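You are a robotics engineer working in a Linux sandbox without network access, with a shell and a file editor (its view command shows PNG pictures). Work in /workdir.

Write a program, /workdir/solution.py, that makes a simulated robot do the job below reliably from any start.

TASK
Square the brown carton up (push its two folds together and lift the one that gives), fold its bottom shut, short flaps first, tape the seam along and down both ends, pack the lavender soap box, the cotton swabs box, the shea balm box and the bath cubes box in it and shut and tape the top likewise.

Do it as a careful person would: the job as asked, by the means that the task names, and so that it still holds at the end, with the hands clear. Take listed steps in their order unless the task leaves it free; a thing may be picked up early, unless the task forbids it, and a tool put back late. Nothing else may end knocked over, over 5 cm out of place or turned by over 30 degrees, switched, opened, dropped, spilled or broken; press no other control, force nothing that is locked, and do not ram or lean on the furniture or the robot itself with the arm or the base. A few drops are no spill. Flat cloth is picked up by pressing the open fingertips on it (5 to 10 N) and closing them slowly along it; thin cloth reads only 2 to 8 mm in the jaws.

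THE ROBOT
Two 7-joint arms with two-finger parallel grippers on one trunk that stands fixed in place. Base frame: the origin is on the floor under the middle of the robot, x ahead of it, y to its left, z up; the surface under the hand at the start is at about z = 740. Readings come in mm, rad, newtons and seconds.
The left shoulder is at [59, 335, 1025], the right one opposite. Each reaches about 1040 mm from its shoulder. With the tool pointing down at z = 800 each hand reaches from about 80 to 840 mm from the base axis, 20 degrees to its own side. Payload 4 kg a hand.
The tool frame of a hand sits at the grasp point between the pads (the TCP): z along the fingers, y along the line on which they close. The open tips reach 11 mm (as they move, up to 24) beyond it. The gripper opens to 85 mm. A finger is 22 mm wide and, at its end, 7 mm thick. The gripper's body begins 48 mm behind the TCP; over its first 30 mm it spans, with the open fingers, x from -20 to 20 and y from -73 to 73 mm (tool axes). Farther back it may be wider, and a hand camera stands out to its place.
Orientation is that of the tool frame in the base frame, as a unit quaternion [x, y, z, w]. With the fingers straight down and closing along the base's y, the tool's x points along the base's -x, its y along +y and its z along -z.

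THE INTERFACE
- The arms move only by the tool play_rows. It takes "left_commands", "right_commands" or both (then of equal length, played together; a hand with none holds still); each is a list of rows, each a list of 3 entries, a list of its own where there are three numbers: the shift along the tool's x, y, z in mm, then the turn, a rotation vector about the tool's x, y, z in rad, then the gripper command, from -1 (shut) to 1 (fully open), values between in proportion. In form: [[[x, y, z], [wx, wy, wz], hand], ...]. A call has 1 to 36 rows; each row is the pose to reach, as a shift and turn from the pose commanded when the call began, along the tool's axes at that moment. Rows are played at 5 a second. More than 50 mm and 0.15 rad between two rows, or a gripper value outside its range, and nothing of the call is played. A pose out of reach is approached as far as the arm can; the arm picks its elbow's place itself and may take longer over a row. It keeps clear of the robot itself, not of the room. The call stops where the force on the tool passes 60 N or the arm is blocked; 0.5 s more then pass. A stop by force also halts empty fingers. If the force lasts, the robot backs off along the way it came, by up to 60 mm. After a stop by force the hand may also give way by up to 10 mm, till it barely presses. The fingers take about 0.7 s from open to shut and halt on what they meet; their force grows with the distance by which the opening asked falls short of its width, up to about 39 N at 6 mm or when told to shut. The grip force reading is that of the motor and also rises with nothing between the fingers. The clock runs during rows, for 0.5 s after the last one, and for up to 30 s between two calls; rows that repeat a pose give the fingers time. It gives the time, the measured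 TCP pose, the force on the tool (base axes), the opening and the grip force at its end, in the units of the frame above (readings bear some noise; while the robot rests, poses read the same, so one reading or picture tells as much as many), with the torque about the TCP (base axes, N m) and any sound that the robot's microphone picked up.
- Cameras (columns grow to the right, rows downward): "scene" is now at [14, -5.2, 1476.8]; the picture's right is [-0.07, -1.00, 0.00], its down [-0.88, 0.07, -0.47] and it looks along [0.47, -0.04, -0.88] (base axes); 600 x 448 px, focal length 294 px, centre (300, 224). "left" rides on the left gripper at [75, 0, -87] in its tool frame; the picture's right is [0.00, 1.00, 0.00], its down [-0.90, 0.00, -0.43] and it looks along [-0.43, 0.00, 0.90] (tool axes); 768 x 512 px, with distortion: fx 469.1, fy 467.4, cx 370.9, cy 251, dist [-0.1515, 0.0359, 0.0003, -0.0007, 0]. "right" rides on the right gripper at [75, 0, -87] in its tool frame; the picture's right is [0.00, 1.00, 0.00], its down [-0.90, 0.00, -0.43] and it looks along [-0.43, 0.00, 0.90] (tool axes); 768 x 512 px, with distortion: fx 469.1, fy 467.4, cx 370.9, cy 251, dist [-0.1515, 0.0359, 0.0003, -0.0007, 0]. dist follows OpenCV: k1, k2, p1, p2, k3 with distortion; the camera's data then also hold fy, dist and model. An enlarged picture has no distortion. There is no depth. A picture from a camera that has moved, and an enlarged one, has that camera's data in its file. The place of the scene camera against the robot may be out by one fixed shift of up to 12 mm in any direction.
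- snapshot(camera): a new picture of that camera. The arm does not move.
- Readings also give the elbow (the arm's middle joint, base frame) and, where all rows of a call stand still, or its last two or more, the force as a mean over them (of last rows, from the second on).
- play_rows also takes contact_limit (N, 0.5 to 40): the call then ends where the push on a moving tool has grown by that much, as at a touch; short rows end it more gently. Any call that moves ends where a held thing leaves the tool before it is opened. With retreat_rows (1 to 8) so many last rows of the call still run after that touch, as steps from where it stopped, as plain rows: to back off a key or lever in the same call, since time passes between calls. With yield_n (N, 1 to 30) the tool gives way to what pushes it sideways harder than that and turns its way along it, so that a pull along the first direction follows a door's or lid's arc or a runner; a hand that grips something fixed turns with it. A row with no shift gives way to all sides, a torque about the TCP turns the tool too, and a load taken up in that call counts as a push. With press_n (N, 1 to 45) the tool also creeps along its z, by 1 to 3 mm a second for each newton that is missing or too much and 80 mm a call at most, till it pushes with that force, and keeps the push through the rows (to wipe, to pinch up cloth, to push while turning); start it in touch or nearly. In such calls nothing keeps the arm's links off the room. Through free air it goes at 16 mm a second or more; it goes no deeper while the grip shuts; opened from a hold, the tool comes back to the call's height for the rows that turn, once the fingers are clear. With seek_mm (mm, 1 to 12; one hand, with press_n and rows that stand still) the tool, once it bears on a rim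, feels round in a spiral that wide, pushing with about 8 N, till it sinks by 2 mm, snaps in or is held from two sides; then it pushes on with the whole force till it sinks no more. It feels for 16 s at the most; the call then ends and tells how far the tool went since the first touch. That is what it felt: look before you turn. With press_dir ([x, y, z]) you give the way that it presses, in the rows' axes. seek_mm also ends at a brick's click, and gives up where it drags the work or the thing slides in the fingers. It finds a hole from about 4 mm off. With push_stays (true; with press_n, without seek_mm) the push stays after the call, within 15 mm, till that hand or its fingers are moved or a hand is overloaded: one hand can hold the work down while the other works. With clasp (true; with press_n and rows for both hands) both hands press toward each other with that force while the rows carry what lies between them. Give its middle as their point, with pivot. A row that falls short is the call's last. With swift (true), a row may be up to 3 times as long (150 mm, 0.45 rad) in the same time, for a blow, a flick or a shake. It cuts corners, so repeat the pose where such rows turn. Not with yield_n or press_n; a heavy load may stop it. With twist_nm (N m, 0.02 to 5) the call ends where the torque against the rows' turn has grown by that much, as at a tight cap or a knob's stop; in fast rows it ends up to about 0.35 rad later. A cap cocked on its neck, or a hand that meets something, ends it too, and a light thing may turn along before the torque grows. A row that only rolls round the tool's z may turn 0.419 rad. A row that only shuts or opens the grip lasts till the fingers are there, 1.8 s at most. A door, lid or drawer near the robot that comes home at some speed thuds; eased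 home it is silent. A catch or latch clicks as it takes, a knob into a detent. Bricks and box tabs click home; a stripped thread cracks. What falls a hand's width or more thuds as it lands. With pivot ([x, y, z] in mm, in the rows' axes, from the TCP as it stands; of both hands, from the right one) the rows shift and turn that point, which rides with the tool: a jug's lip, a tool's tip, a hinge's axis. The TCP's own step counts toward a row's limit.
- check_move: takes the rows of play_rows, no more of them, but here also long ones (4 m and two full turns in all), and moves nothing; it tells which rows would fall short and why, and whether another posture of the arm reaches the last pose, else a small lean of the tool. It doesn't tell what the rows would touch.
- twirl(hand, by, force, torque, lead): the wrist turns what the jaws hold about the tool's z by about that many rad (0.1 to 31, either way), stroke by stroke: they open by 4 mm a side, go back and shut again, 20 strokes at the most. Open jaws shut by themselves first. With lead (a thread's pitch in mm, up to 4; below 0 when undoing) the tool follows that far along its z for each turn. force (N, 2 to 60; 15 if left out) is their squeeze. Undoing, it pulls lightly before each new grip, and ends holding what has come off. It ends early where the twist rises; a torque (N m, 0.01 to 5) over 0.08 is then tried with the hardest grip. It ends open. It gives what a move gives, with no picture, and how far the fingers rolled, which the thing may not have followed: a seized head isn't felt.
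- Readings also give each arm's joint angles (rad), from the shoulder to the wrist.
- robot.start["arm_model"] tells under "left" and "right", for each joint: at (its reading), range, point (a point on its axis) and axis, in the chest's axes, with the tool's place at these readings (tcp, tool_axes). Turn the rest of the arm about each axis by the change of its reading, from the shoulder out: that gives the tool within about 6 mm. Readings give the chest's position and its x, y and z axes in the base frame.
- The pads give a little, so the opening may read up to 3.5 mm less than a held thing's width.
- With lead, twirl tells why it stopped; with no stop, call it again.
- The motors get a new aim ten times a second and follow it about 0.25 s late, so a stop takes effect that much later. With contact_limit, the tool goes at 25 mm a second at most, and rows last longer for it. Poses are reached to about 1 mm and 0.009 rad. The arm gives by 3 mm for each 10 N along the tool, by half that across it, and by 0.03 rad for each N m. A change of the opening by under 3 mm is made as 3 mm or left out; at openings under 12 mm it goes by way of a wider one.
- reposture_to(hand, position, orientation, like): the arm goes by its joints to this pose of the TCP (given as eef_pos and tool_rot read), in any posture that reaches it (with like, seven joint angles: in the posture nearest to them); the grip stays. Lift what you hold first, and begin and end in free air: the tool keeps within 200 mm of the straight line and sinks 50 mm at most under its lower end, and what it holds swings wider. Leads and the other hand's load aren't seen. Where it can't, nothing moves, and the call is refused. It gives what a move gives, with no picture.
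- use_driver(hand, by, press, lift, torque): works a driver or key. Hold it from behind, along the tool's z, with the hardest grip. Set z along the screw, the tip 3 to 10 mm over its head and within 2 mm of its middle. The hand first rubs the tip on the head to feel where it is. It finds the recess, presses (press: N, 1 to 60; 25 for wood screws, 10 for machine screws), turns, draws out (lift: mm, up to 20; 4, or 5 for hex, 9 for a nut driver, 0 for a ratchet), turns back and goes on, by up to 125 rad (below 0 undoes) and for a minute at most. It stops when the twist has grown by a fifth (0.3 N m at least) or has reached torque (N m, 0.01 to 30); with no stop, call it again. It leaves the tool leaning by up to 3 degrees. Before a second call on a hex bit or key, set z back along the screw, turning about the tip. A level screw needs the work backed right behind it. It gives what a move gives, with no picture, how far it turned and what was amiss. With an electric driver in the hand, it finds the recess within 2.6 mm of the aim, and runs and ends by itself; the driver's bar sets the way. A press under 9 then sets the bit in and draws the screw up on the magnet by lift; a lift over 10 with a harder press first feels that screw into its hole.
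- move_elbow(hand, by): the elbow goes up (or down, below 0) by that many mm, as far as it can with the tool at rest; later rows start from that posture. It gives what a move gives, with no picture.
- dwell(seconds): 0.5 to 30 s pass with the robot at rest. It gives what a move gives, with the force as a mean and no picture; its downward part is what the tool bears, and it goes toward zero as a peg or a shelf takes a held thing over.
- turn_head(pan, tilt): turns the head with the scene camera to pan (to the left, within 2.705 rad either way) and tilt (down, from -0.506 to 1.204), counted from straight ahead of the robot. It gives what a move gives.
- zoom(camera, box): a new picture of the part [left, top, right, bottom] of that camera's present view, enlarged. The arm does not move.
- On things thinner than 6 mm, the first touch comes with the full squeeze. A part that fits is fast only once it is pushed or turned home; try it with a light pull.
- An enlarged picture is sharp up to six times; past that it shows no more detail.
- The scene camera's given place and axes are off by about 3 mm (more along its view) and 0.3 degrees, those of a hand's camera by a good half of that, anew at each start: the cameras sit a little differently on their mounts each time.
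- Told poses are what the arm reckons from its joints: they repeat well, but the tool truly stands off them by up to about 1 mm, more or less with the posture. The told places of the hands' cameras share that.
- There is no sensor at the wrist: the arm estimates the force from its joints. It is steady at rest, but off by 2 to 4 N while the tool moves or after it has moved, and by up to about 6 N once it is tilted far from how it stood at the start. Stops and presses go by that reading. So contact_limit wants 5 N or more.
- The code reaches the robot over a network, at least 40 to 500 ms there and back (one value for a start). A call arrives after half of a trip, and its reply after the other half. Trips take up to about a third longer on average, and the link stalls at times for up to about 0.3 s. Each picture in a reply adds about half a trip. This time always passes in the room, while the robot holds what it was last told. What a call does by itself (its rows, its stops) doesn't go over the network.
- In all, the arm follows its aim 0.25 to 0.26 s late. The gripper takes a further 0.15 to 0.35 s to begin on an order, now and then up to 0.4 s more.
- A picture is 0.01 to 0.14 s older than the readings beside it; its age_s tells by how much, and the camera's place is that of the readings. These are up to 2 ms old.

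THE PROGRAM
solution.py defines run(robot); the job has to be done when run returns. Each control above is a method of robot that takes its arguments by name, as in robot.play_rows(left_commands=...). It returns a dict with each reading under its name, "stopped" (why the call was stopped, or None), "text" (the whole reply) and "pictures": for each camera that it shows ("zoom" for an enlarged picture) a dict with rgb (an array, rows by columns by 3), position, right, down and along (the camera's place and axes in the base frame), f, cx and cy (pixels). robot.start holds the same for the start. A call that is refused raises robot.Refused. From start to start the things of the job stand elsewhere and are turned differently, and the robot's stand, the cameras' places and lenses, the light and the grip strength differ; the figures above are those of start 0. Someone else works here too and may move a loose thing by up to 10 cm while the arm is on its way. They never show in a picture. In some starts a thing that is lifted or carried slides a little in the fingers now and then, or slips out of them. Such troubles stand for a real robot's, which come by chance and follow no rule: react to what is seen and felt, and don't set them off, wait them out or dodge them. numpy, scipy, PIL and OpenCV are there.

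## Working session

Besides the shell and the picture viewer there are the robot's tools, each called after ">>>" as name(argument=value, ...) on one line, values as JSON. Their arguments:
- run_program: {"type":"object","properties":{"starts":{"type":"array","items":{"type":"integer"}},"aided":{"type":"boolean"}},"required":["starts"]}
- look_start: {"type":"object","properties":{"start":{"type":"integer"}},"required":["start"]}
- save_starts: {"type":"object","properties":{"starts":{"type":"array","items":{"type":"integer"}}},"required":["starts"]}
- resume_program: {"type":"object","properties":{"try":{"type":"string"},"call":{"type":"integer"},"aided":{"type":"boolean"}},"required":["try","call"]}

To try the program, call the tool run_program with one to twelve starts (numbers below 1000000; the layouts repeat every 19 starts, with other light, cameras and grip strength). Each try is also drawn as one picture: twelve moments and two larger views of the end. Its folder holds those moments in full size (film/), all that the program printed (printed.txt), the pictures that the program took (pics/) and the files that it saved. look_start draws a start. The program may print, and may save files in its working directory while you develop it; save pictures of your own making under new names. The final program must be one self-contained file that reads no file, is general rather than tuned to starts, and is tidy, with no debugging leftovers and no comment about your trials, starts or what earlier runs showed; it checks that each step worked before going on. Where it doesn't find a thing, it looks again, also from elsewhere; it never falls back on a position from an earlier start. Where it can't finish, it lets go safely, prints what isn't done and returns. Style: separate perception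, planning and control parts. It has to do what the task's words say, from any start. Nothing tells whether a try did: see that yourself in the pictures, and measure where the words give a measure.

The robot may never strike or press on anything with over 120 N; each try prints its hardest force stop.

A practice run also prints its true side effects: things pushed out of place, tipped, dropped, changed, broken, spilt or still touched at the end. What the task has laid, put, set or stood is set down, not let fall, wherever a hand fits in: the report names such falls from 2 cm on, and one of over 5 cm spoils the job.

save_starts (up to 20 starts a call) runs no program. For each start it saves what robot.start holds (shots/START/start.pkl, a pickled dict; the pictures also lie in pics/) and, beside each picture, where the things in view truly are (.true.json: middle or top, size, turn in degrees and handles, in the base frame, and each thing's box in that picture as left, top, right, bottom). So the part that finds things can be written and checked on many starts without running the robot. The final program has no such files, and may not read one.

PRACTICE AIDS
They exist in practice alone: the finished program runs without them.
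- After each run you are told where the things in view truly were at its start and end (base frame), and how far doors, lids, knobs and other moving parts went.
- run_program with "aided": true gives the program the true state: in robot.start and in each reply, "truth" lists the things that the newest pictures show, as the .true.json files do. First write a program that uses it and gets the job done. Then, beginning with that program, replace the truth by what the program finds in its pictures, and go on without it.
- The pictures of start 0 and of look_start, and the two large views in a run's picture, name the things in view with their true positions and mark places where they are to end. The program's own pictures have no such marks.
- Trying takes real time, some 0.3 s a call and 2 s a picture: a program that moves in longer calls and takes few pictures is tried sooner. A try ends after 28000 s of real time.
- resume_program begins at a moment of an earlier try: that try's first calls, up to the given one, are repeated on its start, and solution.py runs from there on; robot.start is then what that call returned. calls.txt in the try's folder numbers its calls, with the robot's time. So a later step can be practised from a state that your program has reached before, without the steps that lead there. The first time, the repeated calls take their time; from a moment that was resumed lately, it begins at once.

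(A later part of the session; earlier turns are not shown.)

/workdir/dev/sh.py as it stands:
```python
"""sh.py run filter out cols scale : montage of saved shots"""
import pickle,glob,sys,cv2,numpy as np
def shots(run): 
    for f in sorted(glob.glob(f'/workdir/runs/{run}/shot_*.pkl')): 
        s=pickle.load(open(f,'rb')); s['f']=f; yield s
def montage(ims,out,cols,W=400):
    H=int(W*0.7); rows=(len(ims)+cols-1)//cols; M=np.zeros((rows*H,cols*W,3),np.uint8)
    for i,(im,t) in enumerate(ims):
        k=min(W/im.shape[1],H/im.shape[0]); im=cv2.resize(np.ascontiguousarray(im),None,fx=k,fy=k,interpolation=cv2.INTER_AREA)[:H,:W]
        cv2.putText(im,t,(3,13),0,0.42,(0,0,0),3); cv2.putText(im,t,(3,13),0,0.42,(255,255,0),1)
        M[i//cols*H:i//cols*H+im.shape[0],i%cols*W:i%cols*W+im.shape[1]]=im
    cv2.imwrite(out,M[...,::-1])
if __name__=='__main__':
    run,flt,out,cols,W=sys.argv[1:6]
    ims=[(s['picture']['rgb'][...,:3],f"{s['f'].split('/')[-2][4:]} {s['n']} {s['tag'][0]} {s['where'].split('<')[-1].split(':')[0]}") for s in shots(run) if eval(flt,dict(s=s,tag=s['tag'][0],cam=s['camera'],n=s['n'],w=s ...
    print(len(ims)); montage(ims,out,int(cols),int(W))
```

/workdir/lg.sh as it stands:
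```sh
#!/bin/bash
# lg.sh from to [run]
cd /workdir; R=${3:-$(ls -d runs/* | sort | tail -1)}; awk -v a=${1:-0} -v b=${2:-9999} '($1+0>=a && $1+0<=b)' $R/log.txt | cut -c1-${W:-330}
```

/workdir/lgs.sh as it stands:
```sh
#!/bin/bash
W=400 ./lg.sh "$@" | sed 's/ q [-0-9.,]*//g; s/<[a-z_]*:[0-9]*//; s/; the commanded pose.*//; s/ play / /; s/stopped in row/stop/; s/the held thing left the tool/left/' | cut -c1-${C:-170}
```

View /tmp/v.png

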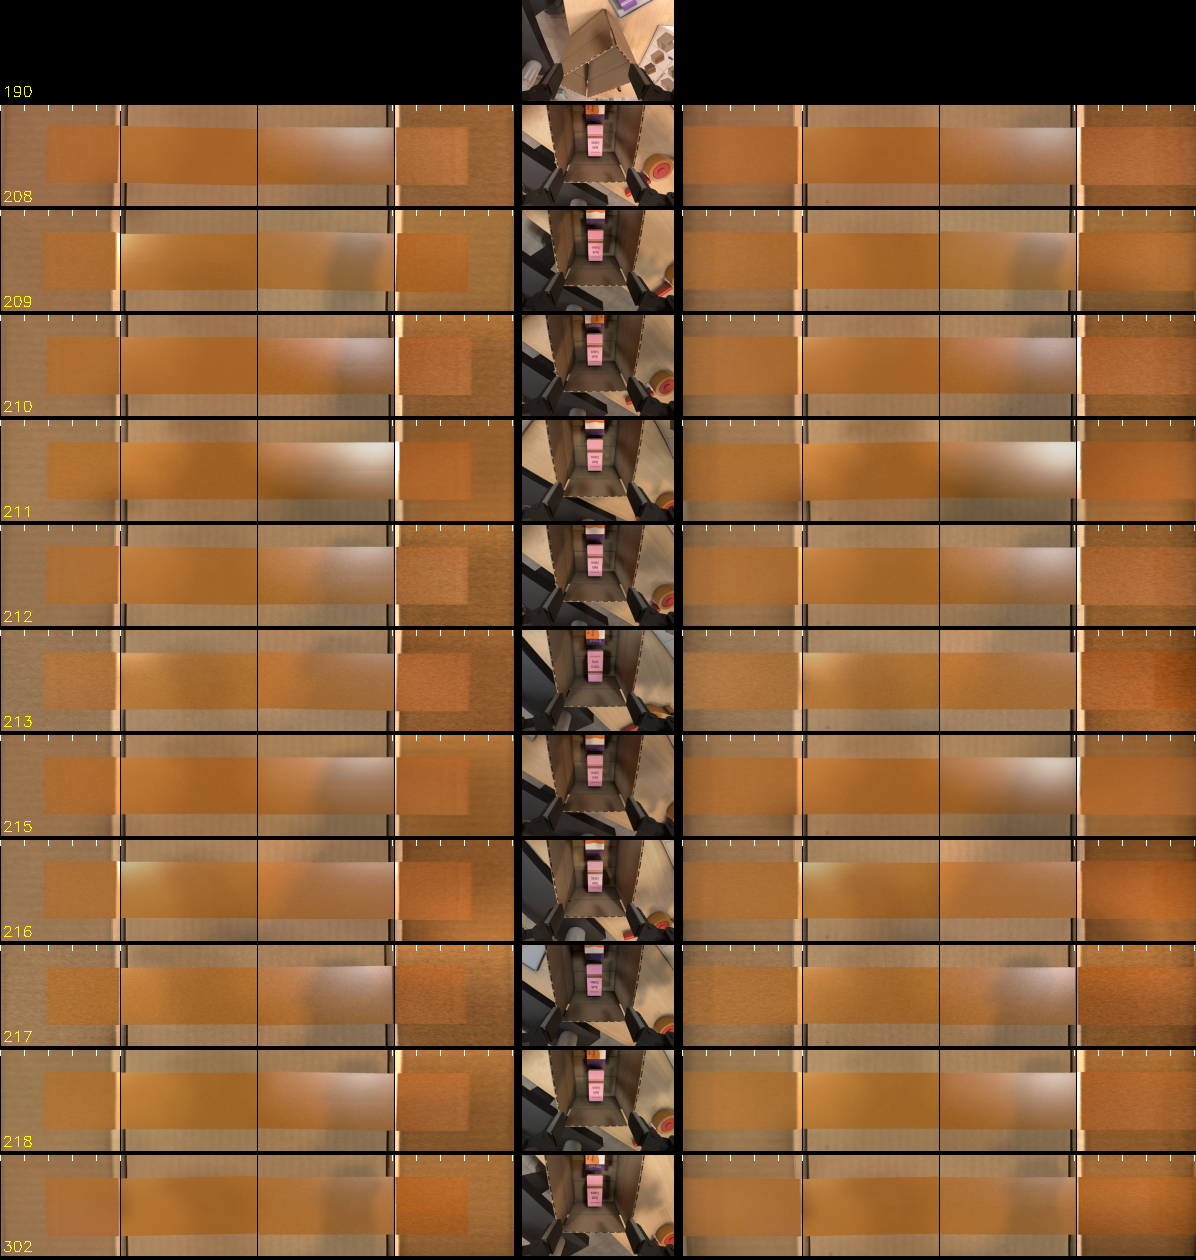

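View /tmp/m.png

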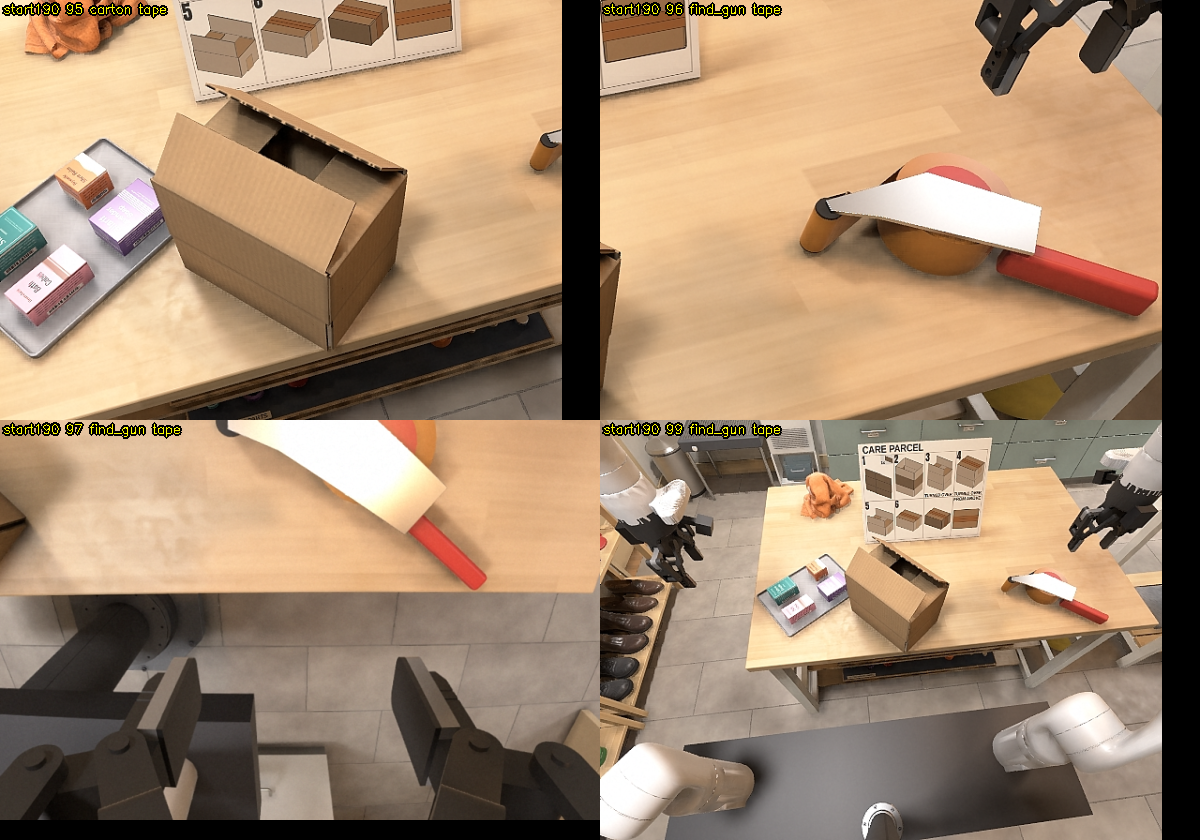

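```bash
cd /workdir; export OMP_NUM_THREADS=1 OPENBLAS_NUM_THREADS=1; cat dev/s/1_d_sight.py; cat runs/066_start211/printed.txt | head -30; ./lgs.sh 20 45 runs/066_start211
```

```text
class Table:
    """Where the table's front edge is and what stands on it."""

    # Each thing's footprint as rectangles (from u, to u, from w, to w) with a border round them.
    FOOTPRINTS = {
        "leaflet": [(-LEAFLET_HALF[0], LEAFLET_HALF[0], 0, LEAFLET_DEPTH, 0)],
        "tray": [(-TRAY_HALF[0], TRAY_HALF[0], -TRAY_HALF[1], TRAY_HALF[1], 0)],
        "tape gun": [(GUN_HUB[0], GUN_HUB[0], GUN_HUB[1], GUN_HUB[1], ROLL_RADIUS), (-152, -15, -28, -5, 0),
                     (60, 155, -62, 0, 0), (-45, -15, -5, 25, 0)],
    }

    def __init__(self):
        self.places = {}

    def inside(self, points):
        """How far points (x, y) are from the front edge."""
        return self.places["table's edge"].local(points)[..., 0]

    def clearance(self, points):
        """How far points (x, y) are from the things."""
        return np.min([self.places[name].outside(points, *rectangle) - border
                       for name, parts in self.FOOTPRINTS.items() for *rectangle, border in parts], 0)

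    def leaflet_distance(self, points):
        leaflet = self.places["leaflet"]
        along, up, off = np.moveaxis((points - leaflet.at()) @ leaflet.frame @ axes(np.cross(X, LEAFLET_UP), X), -1, 0)
        return np.linalg.norm([np.maximum(0, np.abs(along) - LEAFLET_HALF[0]), np.maximum(0, up - 2 * LEAFLET_HALF[1]), off], axis=0)


class Sight:
    """Takes pictures and tells where the things are."""

    HEAD_POSES = ((-0.3, 1.0), (-0.12, 1.06), (-0.48, 0.96))       # pan and tilt (rad)
    # How each thing is looked for: its model and that one's height, the middle of the search, its spans and its steps.
    # Once the table's edge is found, x counts from there.
    SEARCHES = {
        "table's edge": (table_edge_model(), 0, (270, -170, 0), (170, 0, 12), (6, 6, 2)),
        "carton": (carton_model(FLAT), 0, (240, -170, -90), (150, 280, 55), (12, 12, 4)),
        "tape gun": (gun_model(5), GUN_PLANE, (240, -560, 0), (200, 280, 60), (12, 12, 7.5)),
        "tray": (tray_model(), 0, (270, 180, 0), (210, 260, 90), (16, 16, 6)),
        "leaflet": (leaflet_model(), 0, (450, -220, -90), (200, 260, 40), (14, 14, 4)),
    }

    def __init__(self, robot, arms):
        self.robot, self.arms, self.table = robot, arms, Table()
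        self.mounts = {hand: camera_mount(robot.start["pictures"][hand], arms.measured(hand)) for hand in HANDS}
        self.shift = np.zeros(3)        # of the scene camera
        self.overview = None
        self.head_turns = 0

    # ---- pictures

    def _view(self, picture, shift):
        arms = self.arms
        return View(picture, shift, [hull for hand in HANDS for hull in
                                     arm_hulls(arms.models[hand].forward(arms.joints(hand))[2], arms.measured(hand))])

    def _from_elsewhere(self):
        """The whole scene, with the head in another pose."""
        pan, tilt = self.HEAD_POSES[self.head_turns % len(self.HEAD_POSES)]
        self.head_turns += 1
        self.robot.turn_head(pan=pan, tilt=tilt)
        self.overview = self.robot.snapshot(camera="scene")["pictures"]["scene"]
        return self._view(self.overview, self.shift)

    def _close_up(self, middle, radius):
        """The part of the scene round a point."""
        whole = View(self.overview, self.shift)
        half = whole.size * min(0.5, radius * whole.focal[1] / np.linalg.norm(middle - whole.position) / whole.size[1])
        centre = np.clip(whole.project(middle), half, whole.size - half)
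        box = [int(value) for value in (*(centre - half), *(centre + half))]
        return self._view(self.robot.zoom(camera="scene", box=box)["pictures"]["zoom"], self.shift)

    def _from_hand(self, hand):
        picture, pose = self.robot.snapshot(camera=hand)["pictures"][hand], self.arms.measured(hand)
        return self._view(picture, pose.p + pose.R @ self.mounts[hand] - picture["position"])

    # ---- the table

    def survey(self):
        """Find all that stands on the table. Returns the places of the flat carton and of the tape gun."""
        view, places = self._from_elsewhere(), {}
        for name, (model, height, middle, *search) in self.SEARCHES.items():
            front = places["table's edge"].x if places else 0.0
            fit = Fitter([view], partial(on_table, height=height)).search(model, middle + front * X, *search)
            if not fit.good(0.1, 0.3):
                raise Trouble(f"the {name} is not to be seen")
            places[name] = fit.place
        self.table.places = places
        return places.pop("carton"), places["tape gun"]

    def _correct(self, change):
        """Shift the scene camera, and with it what was surveyed."""
        eye, self.shift = self.shift + self.overview["position"], self.shift + change
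        for name, place in self.table.places.items():
            point = place.at() + change + (place.at() - eye) * change[2] / (eye[2] - TABLE)
            self.table.places[name] = Place(*point[:2], place.yaw)

    # ---- the carton

    def _carton_view(self, place, shape, reach):
        return self._close_up(place.at(HALF_SHORT) if shape == FLAT else place.at(0, 0, 110), 195 + reach)

    def carton(self, expected, shapes):
        """The carton's place, and which of the shapes it has."""
        found = []
        for reach, turn in ((45, 10), (135, 30), (250, 80)):
            if reach > 200:
                self._from_elsewhere()
            fit, shape = fit_carton([self._carton_view(expected, shapes[0], reach)], expected, shapes, reach, turn)
            if fit.good() and self.table.inside(fit.place.at()) > 0:
                found.append((fit, shape))
                if fit.good(0.28):
                    break
        if not found:
            raise Trouble("the carton is not to be seen")
        fit, shape = max(found, key=lambda option: option[0].edges)
        return fit.place, shape

    def align(self, expected, shape, hands):
        """The carton's place by the cameras of these hands, which is also used to correct the scene camera."""
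        scene = self._carton_view(expected, shape, 45)
        fits = [fit_carton([self._from_hand(hand)], expected, [shape], 30, 8) for hand in hands]
        fits = [(fit.place, shape) for fit, shape in fits if fit.good()]
        if not fits or not fits[0][0].near(fits[-1][0], 8, 3):
            raise Trouble("the carton is not where it was")
        place = fits[0][0].toward(fits[-1][0], 0.5)
        error = camera_error([scene], carton_model(fits[0][1]), place.at(), place.frame, 18)
        if not error.good():
            raise Trouble("the cameras do not agree on the carton")
        self._correct(error.values)
        return place

    def carton_moved(self, place, shape):
        """Whether the carton is plainly somewhere else, or gone."""
        fit = fit_carton([self._carton_view(place, shape, 45)], place, [shape], 45, 10)[0]
        return not fit.good() or not fit.place.near(place, 7, 3)

    def untaped(self, carton, shape):
        """The parts of the seam and of the end walls on which the hands' cameras see too little tape."""
        missing = []
        for hand, end in zip(HANDS, (-1, 1)):
            view = self._from_hand(hand)
            place = fit_carton([view], carton, [shape], 12, 4)[0].place
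            corner = place.at(end * OUT_LONG, 0, shape.rim + BOARD)
            parts = {"seam": (-end * place.u, range(10, 110, 10), 7), "end wall": (-Z, range(10, 50, 10), 3)}
            for name, (way, starts, least) in parts.items():
                if sum(view.shows_tape(corner + start * way, way, place.w) for start in starts) < least:
                    missing.append(f"the {name} on the {hand}")
        return missing

    # ---- the tape gun

    def _gun_at(self, fit):
        self.table.places["tape gun"] = fit.place
        return fit.place

    def find_gun(self, expected, carton, shape):
        """The gun as it lies on the table, with the right hand aside."""
        screens = carton_model(shape).screens(carton)
        looks = ((partial(self._close_up, expected.at(), 220), 110, 50), (partial(self._from_hand, "right"), 200, 90),
                 (self._from_elsewhere, 400, 180))
        for look, reach, turn in looks:
            fit = fit_lying_gun(look(), expected, reach, turn, screens)
            if fit.good(together=0.9):
                return self._gun_at(fit)
        raise Trouble("the tape gun is not to be seen")

    def lying_gun(self, expected):
        """The gun under the right hand."""
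        fit = fit_lying_gun(self._from_hand("right"), expected, 110, 30)
        if not fit.good(together=0.9):
            raise Trouble("the tape gun is not under the hand")
        return self._gun_at(fit)

    def held_gun(self, hold):
        fit, hold = fit_hold(self._from_hand("right"), self.arms.measured("right"), hold)
        if not fit.good():
            raise Trouble("the tape gun is not as it should be in the hand")
        return hold

    # ---- the goods

    def _box_anyhow(self, view, expected, reach, screens, edges=0.3):
        """A box near the expected one: as that lies if that fits well, else on any of its faces. None if there is none."""
        width, length, height = expected.size
        options = [fit_box(view, expected, reach, 90, screens)]
        if not options[0][0].good(0.3, 0.75):
            options += [fit_box(view, replace(expected, size=size), reach, 90, screens)
                        for size in ((height, length, width), (width, height, length))]
        options = [(fit, box) for fit, box in options if fit.good(edges, 0.75)]
        return max(options, key=lambda option: option[0].score)[1] if options else None

    def goods(self, names, carton):
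        """Those of the boxes that are on the tray or elsewhere on the table, but not in the carton."""
        tray, screens = self.table.places["tray"], carton_model(UPRIGHT).screens(carton)
        view = self._close_up(tray.at(), 230)
        found = [self._box_anyhow(view, Box(name, tray, GOODS[name], TRAY_FLOOR), 170, screens) for name in names]
        if not found[0]:
            rough = self._box_anyhow(self._from_elsewhere(), Box(names[0], tray.toward(carton, 0.5), GOODS[names[0]], 0), 380, screens)
            found[0] = rough and self._box_anyhow(self._close_up(rough.place.at(), 150), rough, 30, screens)
        return {box.name: box for box in found if box and not box.within(carton)}

    def box(self, expected, reach):
        """The box under the left hand."""
        fit, box = fit_box(self._from_hand("left"), expected, reach, 40)
        if not fit.good(0.1, 0.62):
            raise Trouble(f"the {expected.name} is not under the hand")
        return box

    def packed_box(self, expected, carton):
        """The box in the carton under the left hand, or None."""
        return self._box_anyhow(self._from_hand("left"), expected, 45, carton_model(UPRIGHT).screens(carton), 0.15)
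Could not square the carton up at attempt 1: the carton does not stay square.
TROUBLE call 35 the carton does not stay square ['square_up:1886']
s17=378 s18=380 1288s real
20 0s zoom look:1800 BBF=0 FBF=0 LBF=0 BTF=0 FTF=0 LTF=0 BW=178 LW=2 F[450.0, -200.0, 742.0] y-96.0 t0
21 64s lift_fold:1849 |l 464,-67,876 e -0.1,-0.3,0.1 F 1,-0,0 |r 418,-479,880 e 0.1,-0.3,0.0 F 0,1,-1
22 66s move lift_fold:1850 by -39 |l 464,-67,876 e -0.0,-0.2,-0.3 F 1,1,1
23 68s lift_fold:1852 |l 463,-67,781 e -0.4,-0.3,-0.2 F 1,0,1 |r 417,-478,784 e -0.7,0.5,-0.5 F 1,-0,-0
24 69s lift_fold:1853 |l 463,-67,761 e -0.3,-0.5,-0.3 F 1,1,1 |r 417,-478,764 e -0.1,0.5,-0.3 F 1,-0,-1
25 74s lift_fold:1854 |l 462,-93,766 e 1.5,2.4,4.6 F 1,7,9 |r 420,-451,790 e -1.3,-4.2,0.0 F -1,-10,-2
26 80s lift_fold:1855 |l 462,-80,765 e -0.2,-3.1,4.2 F 0,-4,5 |r 423,-428,861 e -0.1,-0.1,0.2 F 1,-0,1
27 88s lift_fold:1860 |l 463,-74,767 e 0.4,-1.5,2.3 F -1,-0,4 |r 428,-309,911 e 0.3,0.4,-0.2 F -0,-0,1
28 91s lift_fold:1860 |l 464,-72,767 e 0.4,-0.6,0.8 F 0,-1,3 |r 431,-279,912 e -0.5,-0.2,0.9 F 1,-0,1
29 93s fold_past_square:1865 |r 431,-277,900 e -0.3,0.7,-0.0 F 1,-0,-1
30 95s fold_past_square:1867 |l 476,43,932 e -0.4,-0.2,0.6 F 0,-0,1
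31 101s fold_past_square:1869 |r 441,-190,844 e -0.2,0.2,-0.0 F 1,-2,1
32 107s fold_past_square:1871 |r 428,-306,916 e -0.6,0.4,0.0 F 1,-1,-1
33 109s fold_past_square:1874 |r 416,-406,986 e -0.6,0.1,0.5 F 0,1,-1
34 115s aside:1794 |l 460,340,1035 e 0.2,0.2,-0.1 F -0,-1,-0 |r 429,-520,1035 e -0.6,-0.3,0.1 F 1,0,1
35 0s zoom look:1800 BBF=0 BTF=0 BW=178 F[453.0, -170.0, 742.0] y-97.0 t0
36 117s withdraw:1787 |l 460,340,1065 e -0.1,-0.4,0.1 F 1,1,-2
37 119s withdraw:1787 |r 430,-520,1066 e -0.0,-0.1,0.7 F 2,-1,-1
38 123s aside:1794 |l 460,340,1034 e 0.1,0.0,-0.5 F 2,2,0 |r 430,-520,1036 e -0.2,0.1,0.5 F 1,-1,-1
39 0s zoom look:1800 BBF=0 BTF=0 BW=178 F[453.0, -170.0, 742.0] y-97.0 t0
40 128s slide_flat:1821 |l 511,-141,954 e -0.0,0.1,-0.6 F 1,1,1 |r 484,-360,954 e -0.5,-0.1,-0.5 F -2,-3,0
41 0s zoom slide_flat:1822 BBF=0 FBF=0 LBF=0 BTF=0 FTF=0 LTF=0 BW=178 LW=2 F[453.0, -170.0, 742.0] y-97.0 t0
42 0s snap slide_flat:1822 BBF=0 FBF=0 LBF=0 BTF=0 FTF=0 LTF=0 BW=178 LW=2 F[453.0, -170.0, 742.0] y-97.0 t0
43 0s snap slide_flat:1822 BBF=0 FBF=0 LBF=0 BTF=0 FTF=0 LTF=0 BW=178 LW=2 F[453.0, -170.0, 742.0] y-97.0 t0
44 136s slide_flat:1825 |l 460,-100,915 e 0.4,0.2,0.4 F 1,1,0 op 0.0/26 |r 426,-389,914 e -0.9,-0.1,-0.1 F 1,-1,-0 op 0.0/25
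45 137s slide_flat:1827 |l 460,-101,809 e 0.3,-0.0,-0.1 F 0,-1,1 op 0.0/26 |r 427,-389,810 e -0.2,0.0,0.0 F 1,-2,-2 op 0.0/26
```

```bash
cd /workdir; export OMP_NUM_THREADS=1 OPENBLAS_NUM_THREADS=1; cat dev/s/1_b_models.py dev/s/1_c_find.py; python3 dev/sh.py 066_start211 "10<=n<=72" /tmp/m.png 3 450
```

```text
FLAP_INSET = 3.0        # a flap is this much shorter than its wall at each side
TRAY_HALF, TRAY_RIM = (100.0, 140.0), 12.0
LEAFLET_HALF, LEAFLET_UP, LEAFLET_DEPTH = (210.0, 153.0), sin(30) * Y + cos(30) * Z, 193.0
GUN_HEEL = GUN_HUB + (-25, 0, TAPE_HALF)        # the part of the roll that the hand's camera has in its view
BOX_COLOURS = dict(zip(GOODS, ("purple", "teal", "orange", "pink")))


@lru_cache(maxsize=256)
def carton_model(shape):
    """Four walls round an axis, with a flap at each end."""
    if shape.stand in ("tube", "lying"):
        side = 2 * HALF_SHORT * (cos(shape.wall) * X + sin(shape.wall) * Z)
        first, axis = -HALF_LONG * X + BOARD * Z, -Y
        ends = ((90.0 * (shape.stand == "lying"),) * 3, (0.0, 0.0, 0.0))
    else:
        side = 2 * HALF_SHORT * (cos(shape.wall) * X + sin(shape.wall) * Y)
        first, axis = -HALF_LONG * X - side / 2 + (shape.rim - WALL / 2) * Z, Z
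        ends = ((90.0 * (shape.stand == "upright"),) * 3, shape.flaps)
    corners = [first, first + 2 * HALF_LONG * X, first + 2 * HALF_LONG * X + side, first + side]
    slabs, edges = [], []

    def add(slab, skipped):
        slabs.append(slab)
        sides = [(a, b) for a, b in slab.sides() if not (a[1] == b[1] in skipped)]
        if shape == FLAT:
            sides = [(a, b) for a, b in sides if a[2] == b[2] == 1 and slab.axes[2, 2] > 0]
        edges.extend(line(*slab.at(pair), 10) for pair in sides)

    for i, (a, b) in enumerate(zip(corners, corners[1:] + corners[:1])):
        along, length = unit(b - a), np.linalg.norm(b - a)
        out, half = np.cross(along, axis), WALL / 2 - SHORT_DROP * (i % 2)
        angles = [flaps[(0, 2, 1, 2)[i]] for flaps in ends]
        add(Slab(a - half * axis, np.column_stack([along, axis, out]), (length, 2 * half, BOARD)),
            [end for end in (0, 1) if angles[end] < 15])
        for up, angle in zip((-axis, axis), angles):
            frame = np.column_stack([along, cos(angle) * up - sin(angle) * out, cos(angle) * out + sin(angle) * up])
            add(Slab(a + half * up + FLAP_INSET * along, frame, (length - 2 * FLAP_INSET, FLAP, BOARD)),
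                [0] * (angle < 15) + [1] * (angle > 88))
    slit = corners[3] + BOARD * Z
    slits = np.vstack([line(slit + side * 54 * Y, slit + side * 118 * Y, 4)[:, 0] for side in (-1, 1)])
    spots = {"black": slits, "kraft": slits + np.outer(np.resize((-12, 12), len(slits)), X)} if shape == FLAT else {}
    return Model(np.concatenate(edges), 10, spots, slabs)


@lru_cache
def gun_model(step):
    """The roll with its hub and cap, the roller, the handle and the heel of the plate under them."""
    top, roller = GUN_HUB + TAPE_HALF * Z, GUN_ROLLER + TAPE_HALF * Z
    handle = Slab.spanning((-153, -22.5), (-27.5, -6), (-12, 12))
    roll = [Slab.spanning((-50, 50), (-17, 17), (-TAPE_HALF, TAPE_HALF)).placed(GUN_HUB, spin(Z, angle))
            for angle in range(0, 180, 36)]
    heel = np.array([(-27.5, -5, -29), (-27.5, 6.5, -29), (-10, 6.5, -29)])
    circles = [(top, ROLL_RADIUS), (top, 37.8), (top, 36), (top + 3.5 * Z, 13.8), (GUN_HUB - TAPE_HALF * Z, ROLL_RADIUS),
               (roller, ROLLER_RADIUS)]
    edges = [circle(*rim, step) for rim in circles] + [handle.edges(step), line(*heel[:2], step), line(*heel[1:], step)]
    red = np.vstack([handle.spots(12)] + [circle(top + 4 * Z * (radius < 14), radius, 12)[:, 0] for radius in (8, 20, 31)])
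    return Model(np.concatenate(edges), step, {"red": red, "black": circle(roller, 7, 5)[:, 0]}, [handle, *roll])


def tray_model():
    spots = {"grey": loop(rectangle(TRAY_HALF[0] - 10, TRAY_HALF[1] - 10, TRAY_FLOOR), 25)[:, 0],
             "kraft": loop(rectangle(TRAY_HALF[0] + 14, TRAY_HALF[1] + 14), 25)[:, 0]}
    return Model(loop(rectangle(*TRAY_HALF, TRAY_RIM), 8), 8, spots, [])


def leaflet_model():
    def upright(points):
        return points[..., :1] * X + (points[..., 1:2] + LEAFLET_HALF[1]) * LEAFLET_UP

    margin = loop(rectangle(LEAFLET_HALF[0] - 12, LEAFLET_HALF[1] - 12), 20)[:, 0]
    return Model(upright(loop(rectangle(*LEAFLET_HALF), 8)), 8, {"paper": upright(margin)}, [])


def table_edge_model():
    """A stretch of the table's front edge along y, with the bright top beyond it and the dark room before it."""
    edge = line(-350 * Y, 350 * Y, 8)
    return Model(edge, 8, {"tabletop": edge[:, 0] + 14 * X, "not tabletop": edge[:, 0] - 18 * X}, [])


def box_model(name, size):
    def grown(by):
        return Slab.spanning(*[(-half - by, half + by) for half in (size[0] / 2, size[1] / 2)], (-by, size[2] + by))

    slab, colour = grown(0), "glossy " + BOX_COLOURS[name]
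    rim = grown(-1.5).edges(5)[:, 0]
    spots = {colour: np.vstack([slab.spots(14), rim[rim[:, 2] > size[2] - 2] + 1.5 * Z]), "not " + colour: grown(1.5).edges(4)[:, 0]}
    return Model(slab.edges(4), 4, spots, [slab])


def pads_model():
    """The outline of the open pads as the hand's camera sees them, in the tool's frame."""
    inner, outer, tip = FULL_GAP / 2, FULL_GAP / 2 + PAD_THICK, tip_length(FULL_GAP)
    corners = np.array([(PAD_HALF, outer, tip - 36), (PAD_HALF, outer, tip), (PAD_HALF, inner, tip),
                        (-PAD_HALF, inner, tip), (-PAD_HALF, inner, tip - 36)])
    edges = [line(a * (1, side, 1), b * (1, side, 1), 1) for a, b in zip(corners, corners[1:]) for side in (-1, 1)]
    return Model(np.concatenate(edges), 1, {}, [])


def ball(middle, radius):
    return middle + radius * np.array([unit(way) for way in itertools.product((-1, 0, 1), repeat=3) if any(way)])


def arm_hulls(joints, pose):
    """Sets of points whose hulls cover an arm, from the points of its joints and the pose of its hand."""
    half, tip = pose.gap / 2, tip_length(pose.gap)
    sections = [((half - 1, tip + 1), (half + 10, tip + 1), (half + 17, tip - 40), (half - 1, tip - 40)),
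                ((half, tip - 36), (half + 19, tip - 36), (half / 3 + 62, half / 2 - 64), (76, -80), (half, -80)),
                ((-60, -60), (60, -60), (60, -110), (-60, -110))]
    hulls = [np.array([(x, side * y, z) for y, z in section for x in (-depth, depth)])
             for section, depth in zip(sections, (13, 20, 21)) for side in (-1, 1)]
    hulls += [Slab.spanning((-55, 98), (-20, 20), (-165, -78)).corners(), Slab.spanning((-40, 78), (-49, 49), (-165, -100)).corners()]
    hulls = [pose.p + points @ pose.R.T for points in hulls]
    chain = [joints[1], joints[3], joints[5], pose.p - 160 * pose.R[:, 2]]
    for a, b, radius in zip(chain, chain[1:], (85, 75, 58)):
        stops = np.linspace(a, b, 5)
        hulls += [np.vstack([ball(p, radius), ball(q, radius)]) for p, q in zip(stops, stops[1:])]
    return hulls


def fit_carton(views, expected, shapes, reach, turn):
    """The best fit of the carton in one of the shapes, and that shape with its loose angles adjusted."""
    fitter, step = Fitter(views), 8 if reach < 60 else 11
    fit, shape = max(((fitter.search(carton_model(shape), expected.values, (reach, reach, turn), (step, step, step / 2.5)), shape)
                      for shape in shapes), key=lambda option: option[0].score)
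    for step in (8, 8, 4, 4, 2, 1) * (shape != FLAT):
        options = [(fitter.refine(carton_model(other), fit.values, max(step, 2) * np.array([1, 1, 0.4])), other)
                   for other in shape.variants(step)]
        fit, shape = max([(fit, shape)] + options, key=lambda option: option[0].score)
    return fit, shape


def camera_error(views, model, origin, frame, reach):
    """The fit of the shift that the camera needs to see a model where it is known to be."""
    def placing(shifts):
        return origin - shifts, np.tile(frame, (len(shifts), 1, 1))

    return Fitter(views, placing, softness=reach / 40).search(model, (0, 0, 0), [reach] * 3, [reach / 6] * 3)


def camera_mount(picture, pose):
    """Where a hand's camera sits in the tool's frame, from its picture of the open pads."""
    view = View(picture)
    fit = camera_error([view], pads_model(), pose.p, pose.R, 7)
    return pose.R.T @ (view.position + fit.values - pose.p) if fit.edges > 0.35 else HAND_CAMERA


def fit_lying_gun(view, expected, reach, turn, screens=()):
    fitter = Fitter([view], partial(on_table, height=GUN_PLANE), screens)
    return fitter.search(gun_model(5), expected.values, (reach, reach, turn), (10, 10, 6))


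def fit_hold(view, pose, hold):
    """How the gun sits in the fingers: they let it slide between them, and tip about the line on which they close.

    The numbers are the shift of the roll's heel from where it would be at the old grip, for one tilt after another.
    """
    def at_tilt(tilt, heel, reach):
        frame = GunHold.tilted(tilt).gun(pose)[1]

        def placing(heels):
            return pose.p + heels @ pose.R.T - frame @ GUN_HEEL, np.tile(frame, (len(heels), 1, 1))

        fitter = Fitter([view], placing, softness=0.3)
        if reach > 3:
            return fitter.search(gun_model(3), heel, (reach, 0, reach), (3, 3, 3), tries=2), tilt
        return fitter.refine(gun_model(3), heel, [reach] * 3, finest=0.15), tilt

    def best(options):
        return max(options, key=lambda option: option[0].score)

    fit, tilt = best(at_tilt(tilt, GunHold.tilted(tilt).R.T @ (GUN_HEEL - hold.p), 15) for tilt in range(-10, 60, 6))
    for step, count in ((2.0, 4), (0.5, 3)):
        fit, tilt = best([at_tilt(tilt + k * step, fit.values, step / 2) for k in range(-count, count + 1)])
    R = GunHold.tilted(tilt).R
    return fit, GunHold((GUN_HEEL - R @ fit.values) * (1, 0, 1) + GUN_GRIP[1] * Y, R)


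def fit_box(view, expected, reach, turn, screens=()):
    """The best fit of a box that lies as expected, but maybe elsewhere."""
    fitter = Fitter([view], partial(on_table, height=expected.base), screens)
    fit = fitter.search(box_model(expected.name, expected.size), expected.place.values, (reach, reach, turn), (7, 7, 10))
    return fit, replace(expected, place=fit.place)
13
```

View /tmp/m.png

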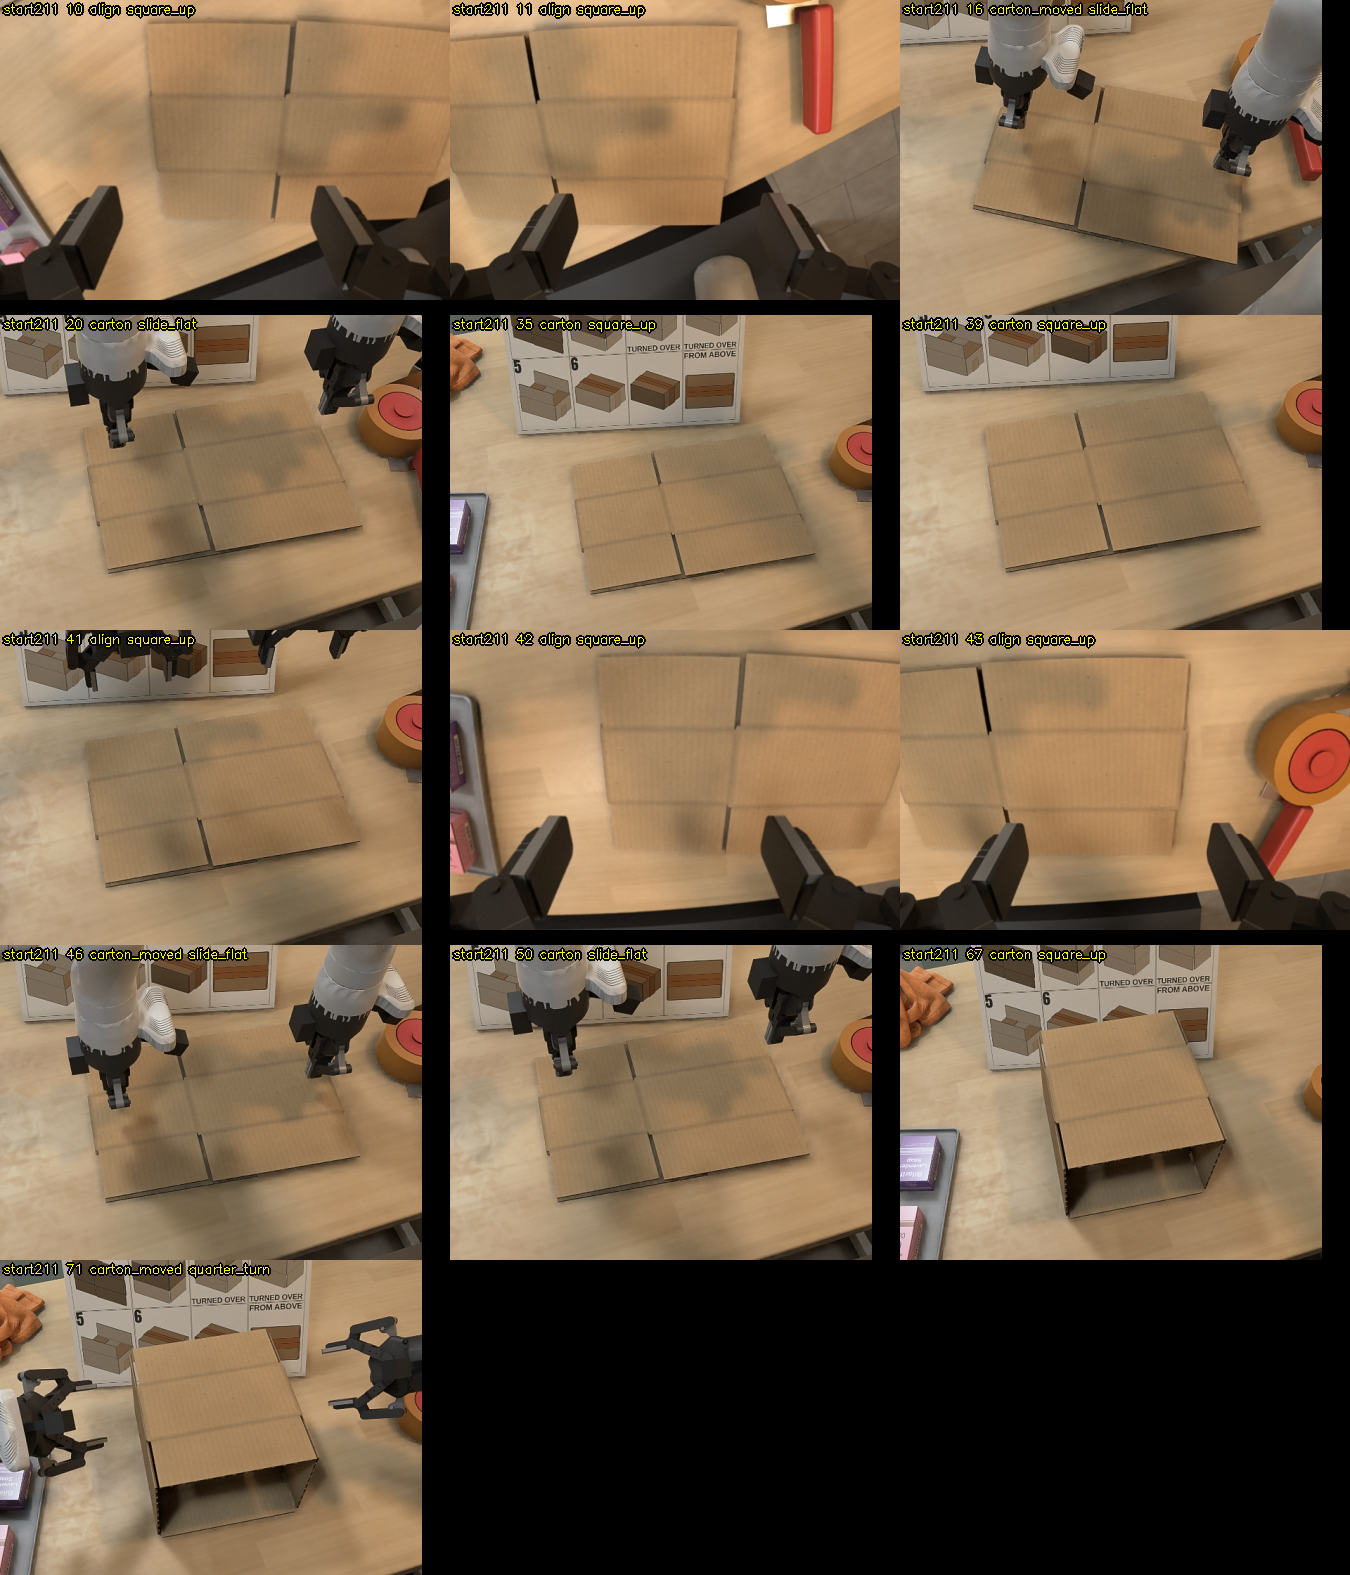

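```bash
cd /workdir; export OMP_NUM_THREADS=1 OPENBLAS_NUM_THREADS=1; cat runs/066_start216/printed.txt | head; n=$(grep -o 'TROUBLE call [0-9]*' runs/066_start216/printed.txt | head -1 | awk '{print $3}'); ./lgs.sh $((n-8)) $((n+14)) runs/066_start216 | cut -c1-260; python3 dev/sh.py 066_start216 "$((n-8))<=n<=$((n+14))" /tmp/m.png 3 450
```

```text
Could not pack the shea balm box at attempt 1: the shea balm box is not under the hand.
TROUBLE call 244 the shea balm box is not under the hand ['take_box:2203', 'g:2530', 'box:1069']
s17=366 s18=368 1235s real
236 546s set_down:2227 |l 336,-107,788 e 0.3,0.1,-0.4 F -2,-1,-1
237 549s put_in:2249 |l 335,-107,986 e -0.4,-0.0,0.5 F -1,-0,-3
238 551s see_packed:2255 |l 335,-106,985 e -1.0,0.1,-0.4 F -2,-0,-2
239 0s snap see_packed:2256 BBF=90 FBF=90 RBF=89 BTF=1 FTF=0 LTF=0 RTF=0 BW=90 LW=90 RW=90 F[424.0, -115.0, 792.0] y-125.0 t90
240 556s aside:1794 |l 460,340,1034 e -0.4,0.5,-1.4 F -1,1,0
241 0s zoom look:1800 BTF=1 FTF=0 LTF=0 RTF=0 LW=90 F[424.0, -115.0, 792.0] y-125.0 t90
242 0s zoom pack:2266 BTF=1 FTF=0 LTF=0 RTF=0 LW=90 F[424.0, -115.0, 792.0] y-125.0 t90
243 562s take_box:2202 |l 534,258,952 e -0.6,1.2,-0.7 F -2,-1,-0
244 0s snap take_box:2203 LBF=89 BTF=1 FTF=0 LTF=0 RTF=0 BW=90 LW=90 F[424.0, -115.0, 792.0] y-125.0 t90
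245 565s withdraw:1787 |l 533,259,1035 e -0.3,0.8,-0.1 F -2,1,-1
246 566s withdraw:1787 |r 430,-520,1065 e -0.1,0.1,0.3 F 0,-1,1
247 568s aside:1794 |l 460,341,1035 e -0.4,1.0,-0.3 F -2,0,-1 |r 430,-520,1034 e -0.5,-0.1,-0.7 F 0,0,1
248 0s zoom look:1800 BTF=1 FTF=0 LTF=0 RTF=0 LW=90 F[424.0, -115.0, 792.0] y-125.0 t90
249 0s zoom pack:2266 BTF=1 FTF=0 LTF=0 RTF=0 LW=90 F[424.0, -115.0, 792.0] y-125.0 t90
250 574s take_box:2202 |l 534,257,952 e -0.4,0.3,-0.7 F -1,-1,-2
251 0s snap take_box:2203 LBF=89 BTF=1 FTF=0 LTF=0 RTF=0 BW=90 LW=90 F[424.0, -115.0, 792.0] y-125.0 t90
252 576s take_box:2202 |l 533,256,847 e 0.3,0.8,-0.7 F -2,0,0
253 0s snap take_box:2203 BBF=90 LBF=89 BTF=1 FTF=0 LTF=0 BW=90 LW=90 F[424.0, -115.0, 792.0] y-125.0 t90
254 579s take_box:2210 |l 532,256,833 e -0.2,0.8,-0.3 F -3,1,-0
255 580s take_box:2211 |l 533,255,815 e 0.0,-0.1,-0.8 F -2,0,-1
256 582s take_box:2212 |l 533,255,788 e 0.0,0.5,-0.5 F -2,1,0
257 0s snap take_box:2214 BBF=90 FBF=90 LBF=89 BTF=1 LTF=0 BW=90 LW=90 F[424.0, -115.0, 792.0] y-125.0 t90
258 585s take_box:2217 |l 533,255,788 e 0.3,0.4,-0.0 F -3,1,0 op 47.6/7
9
```

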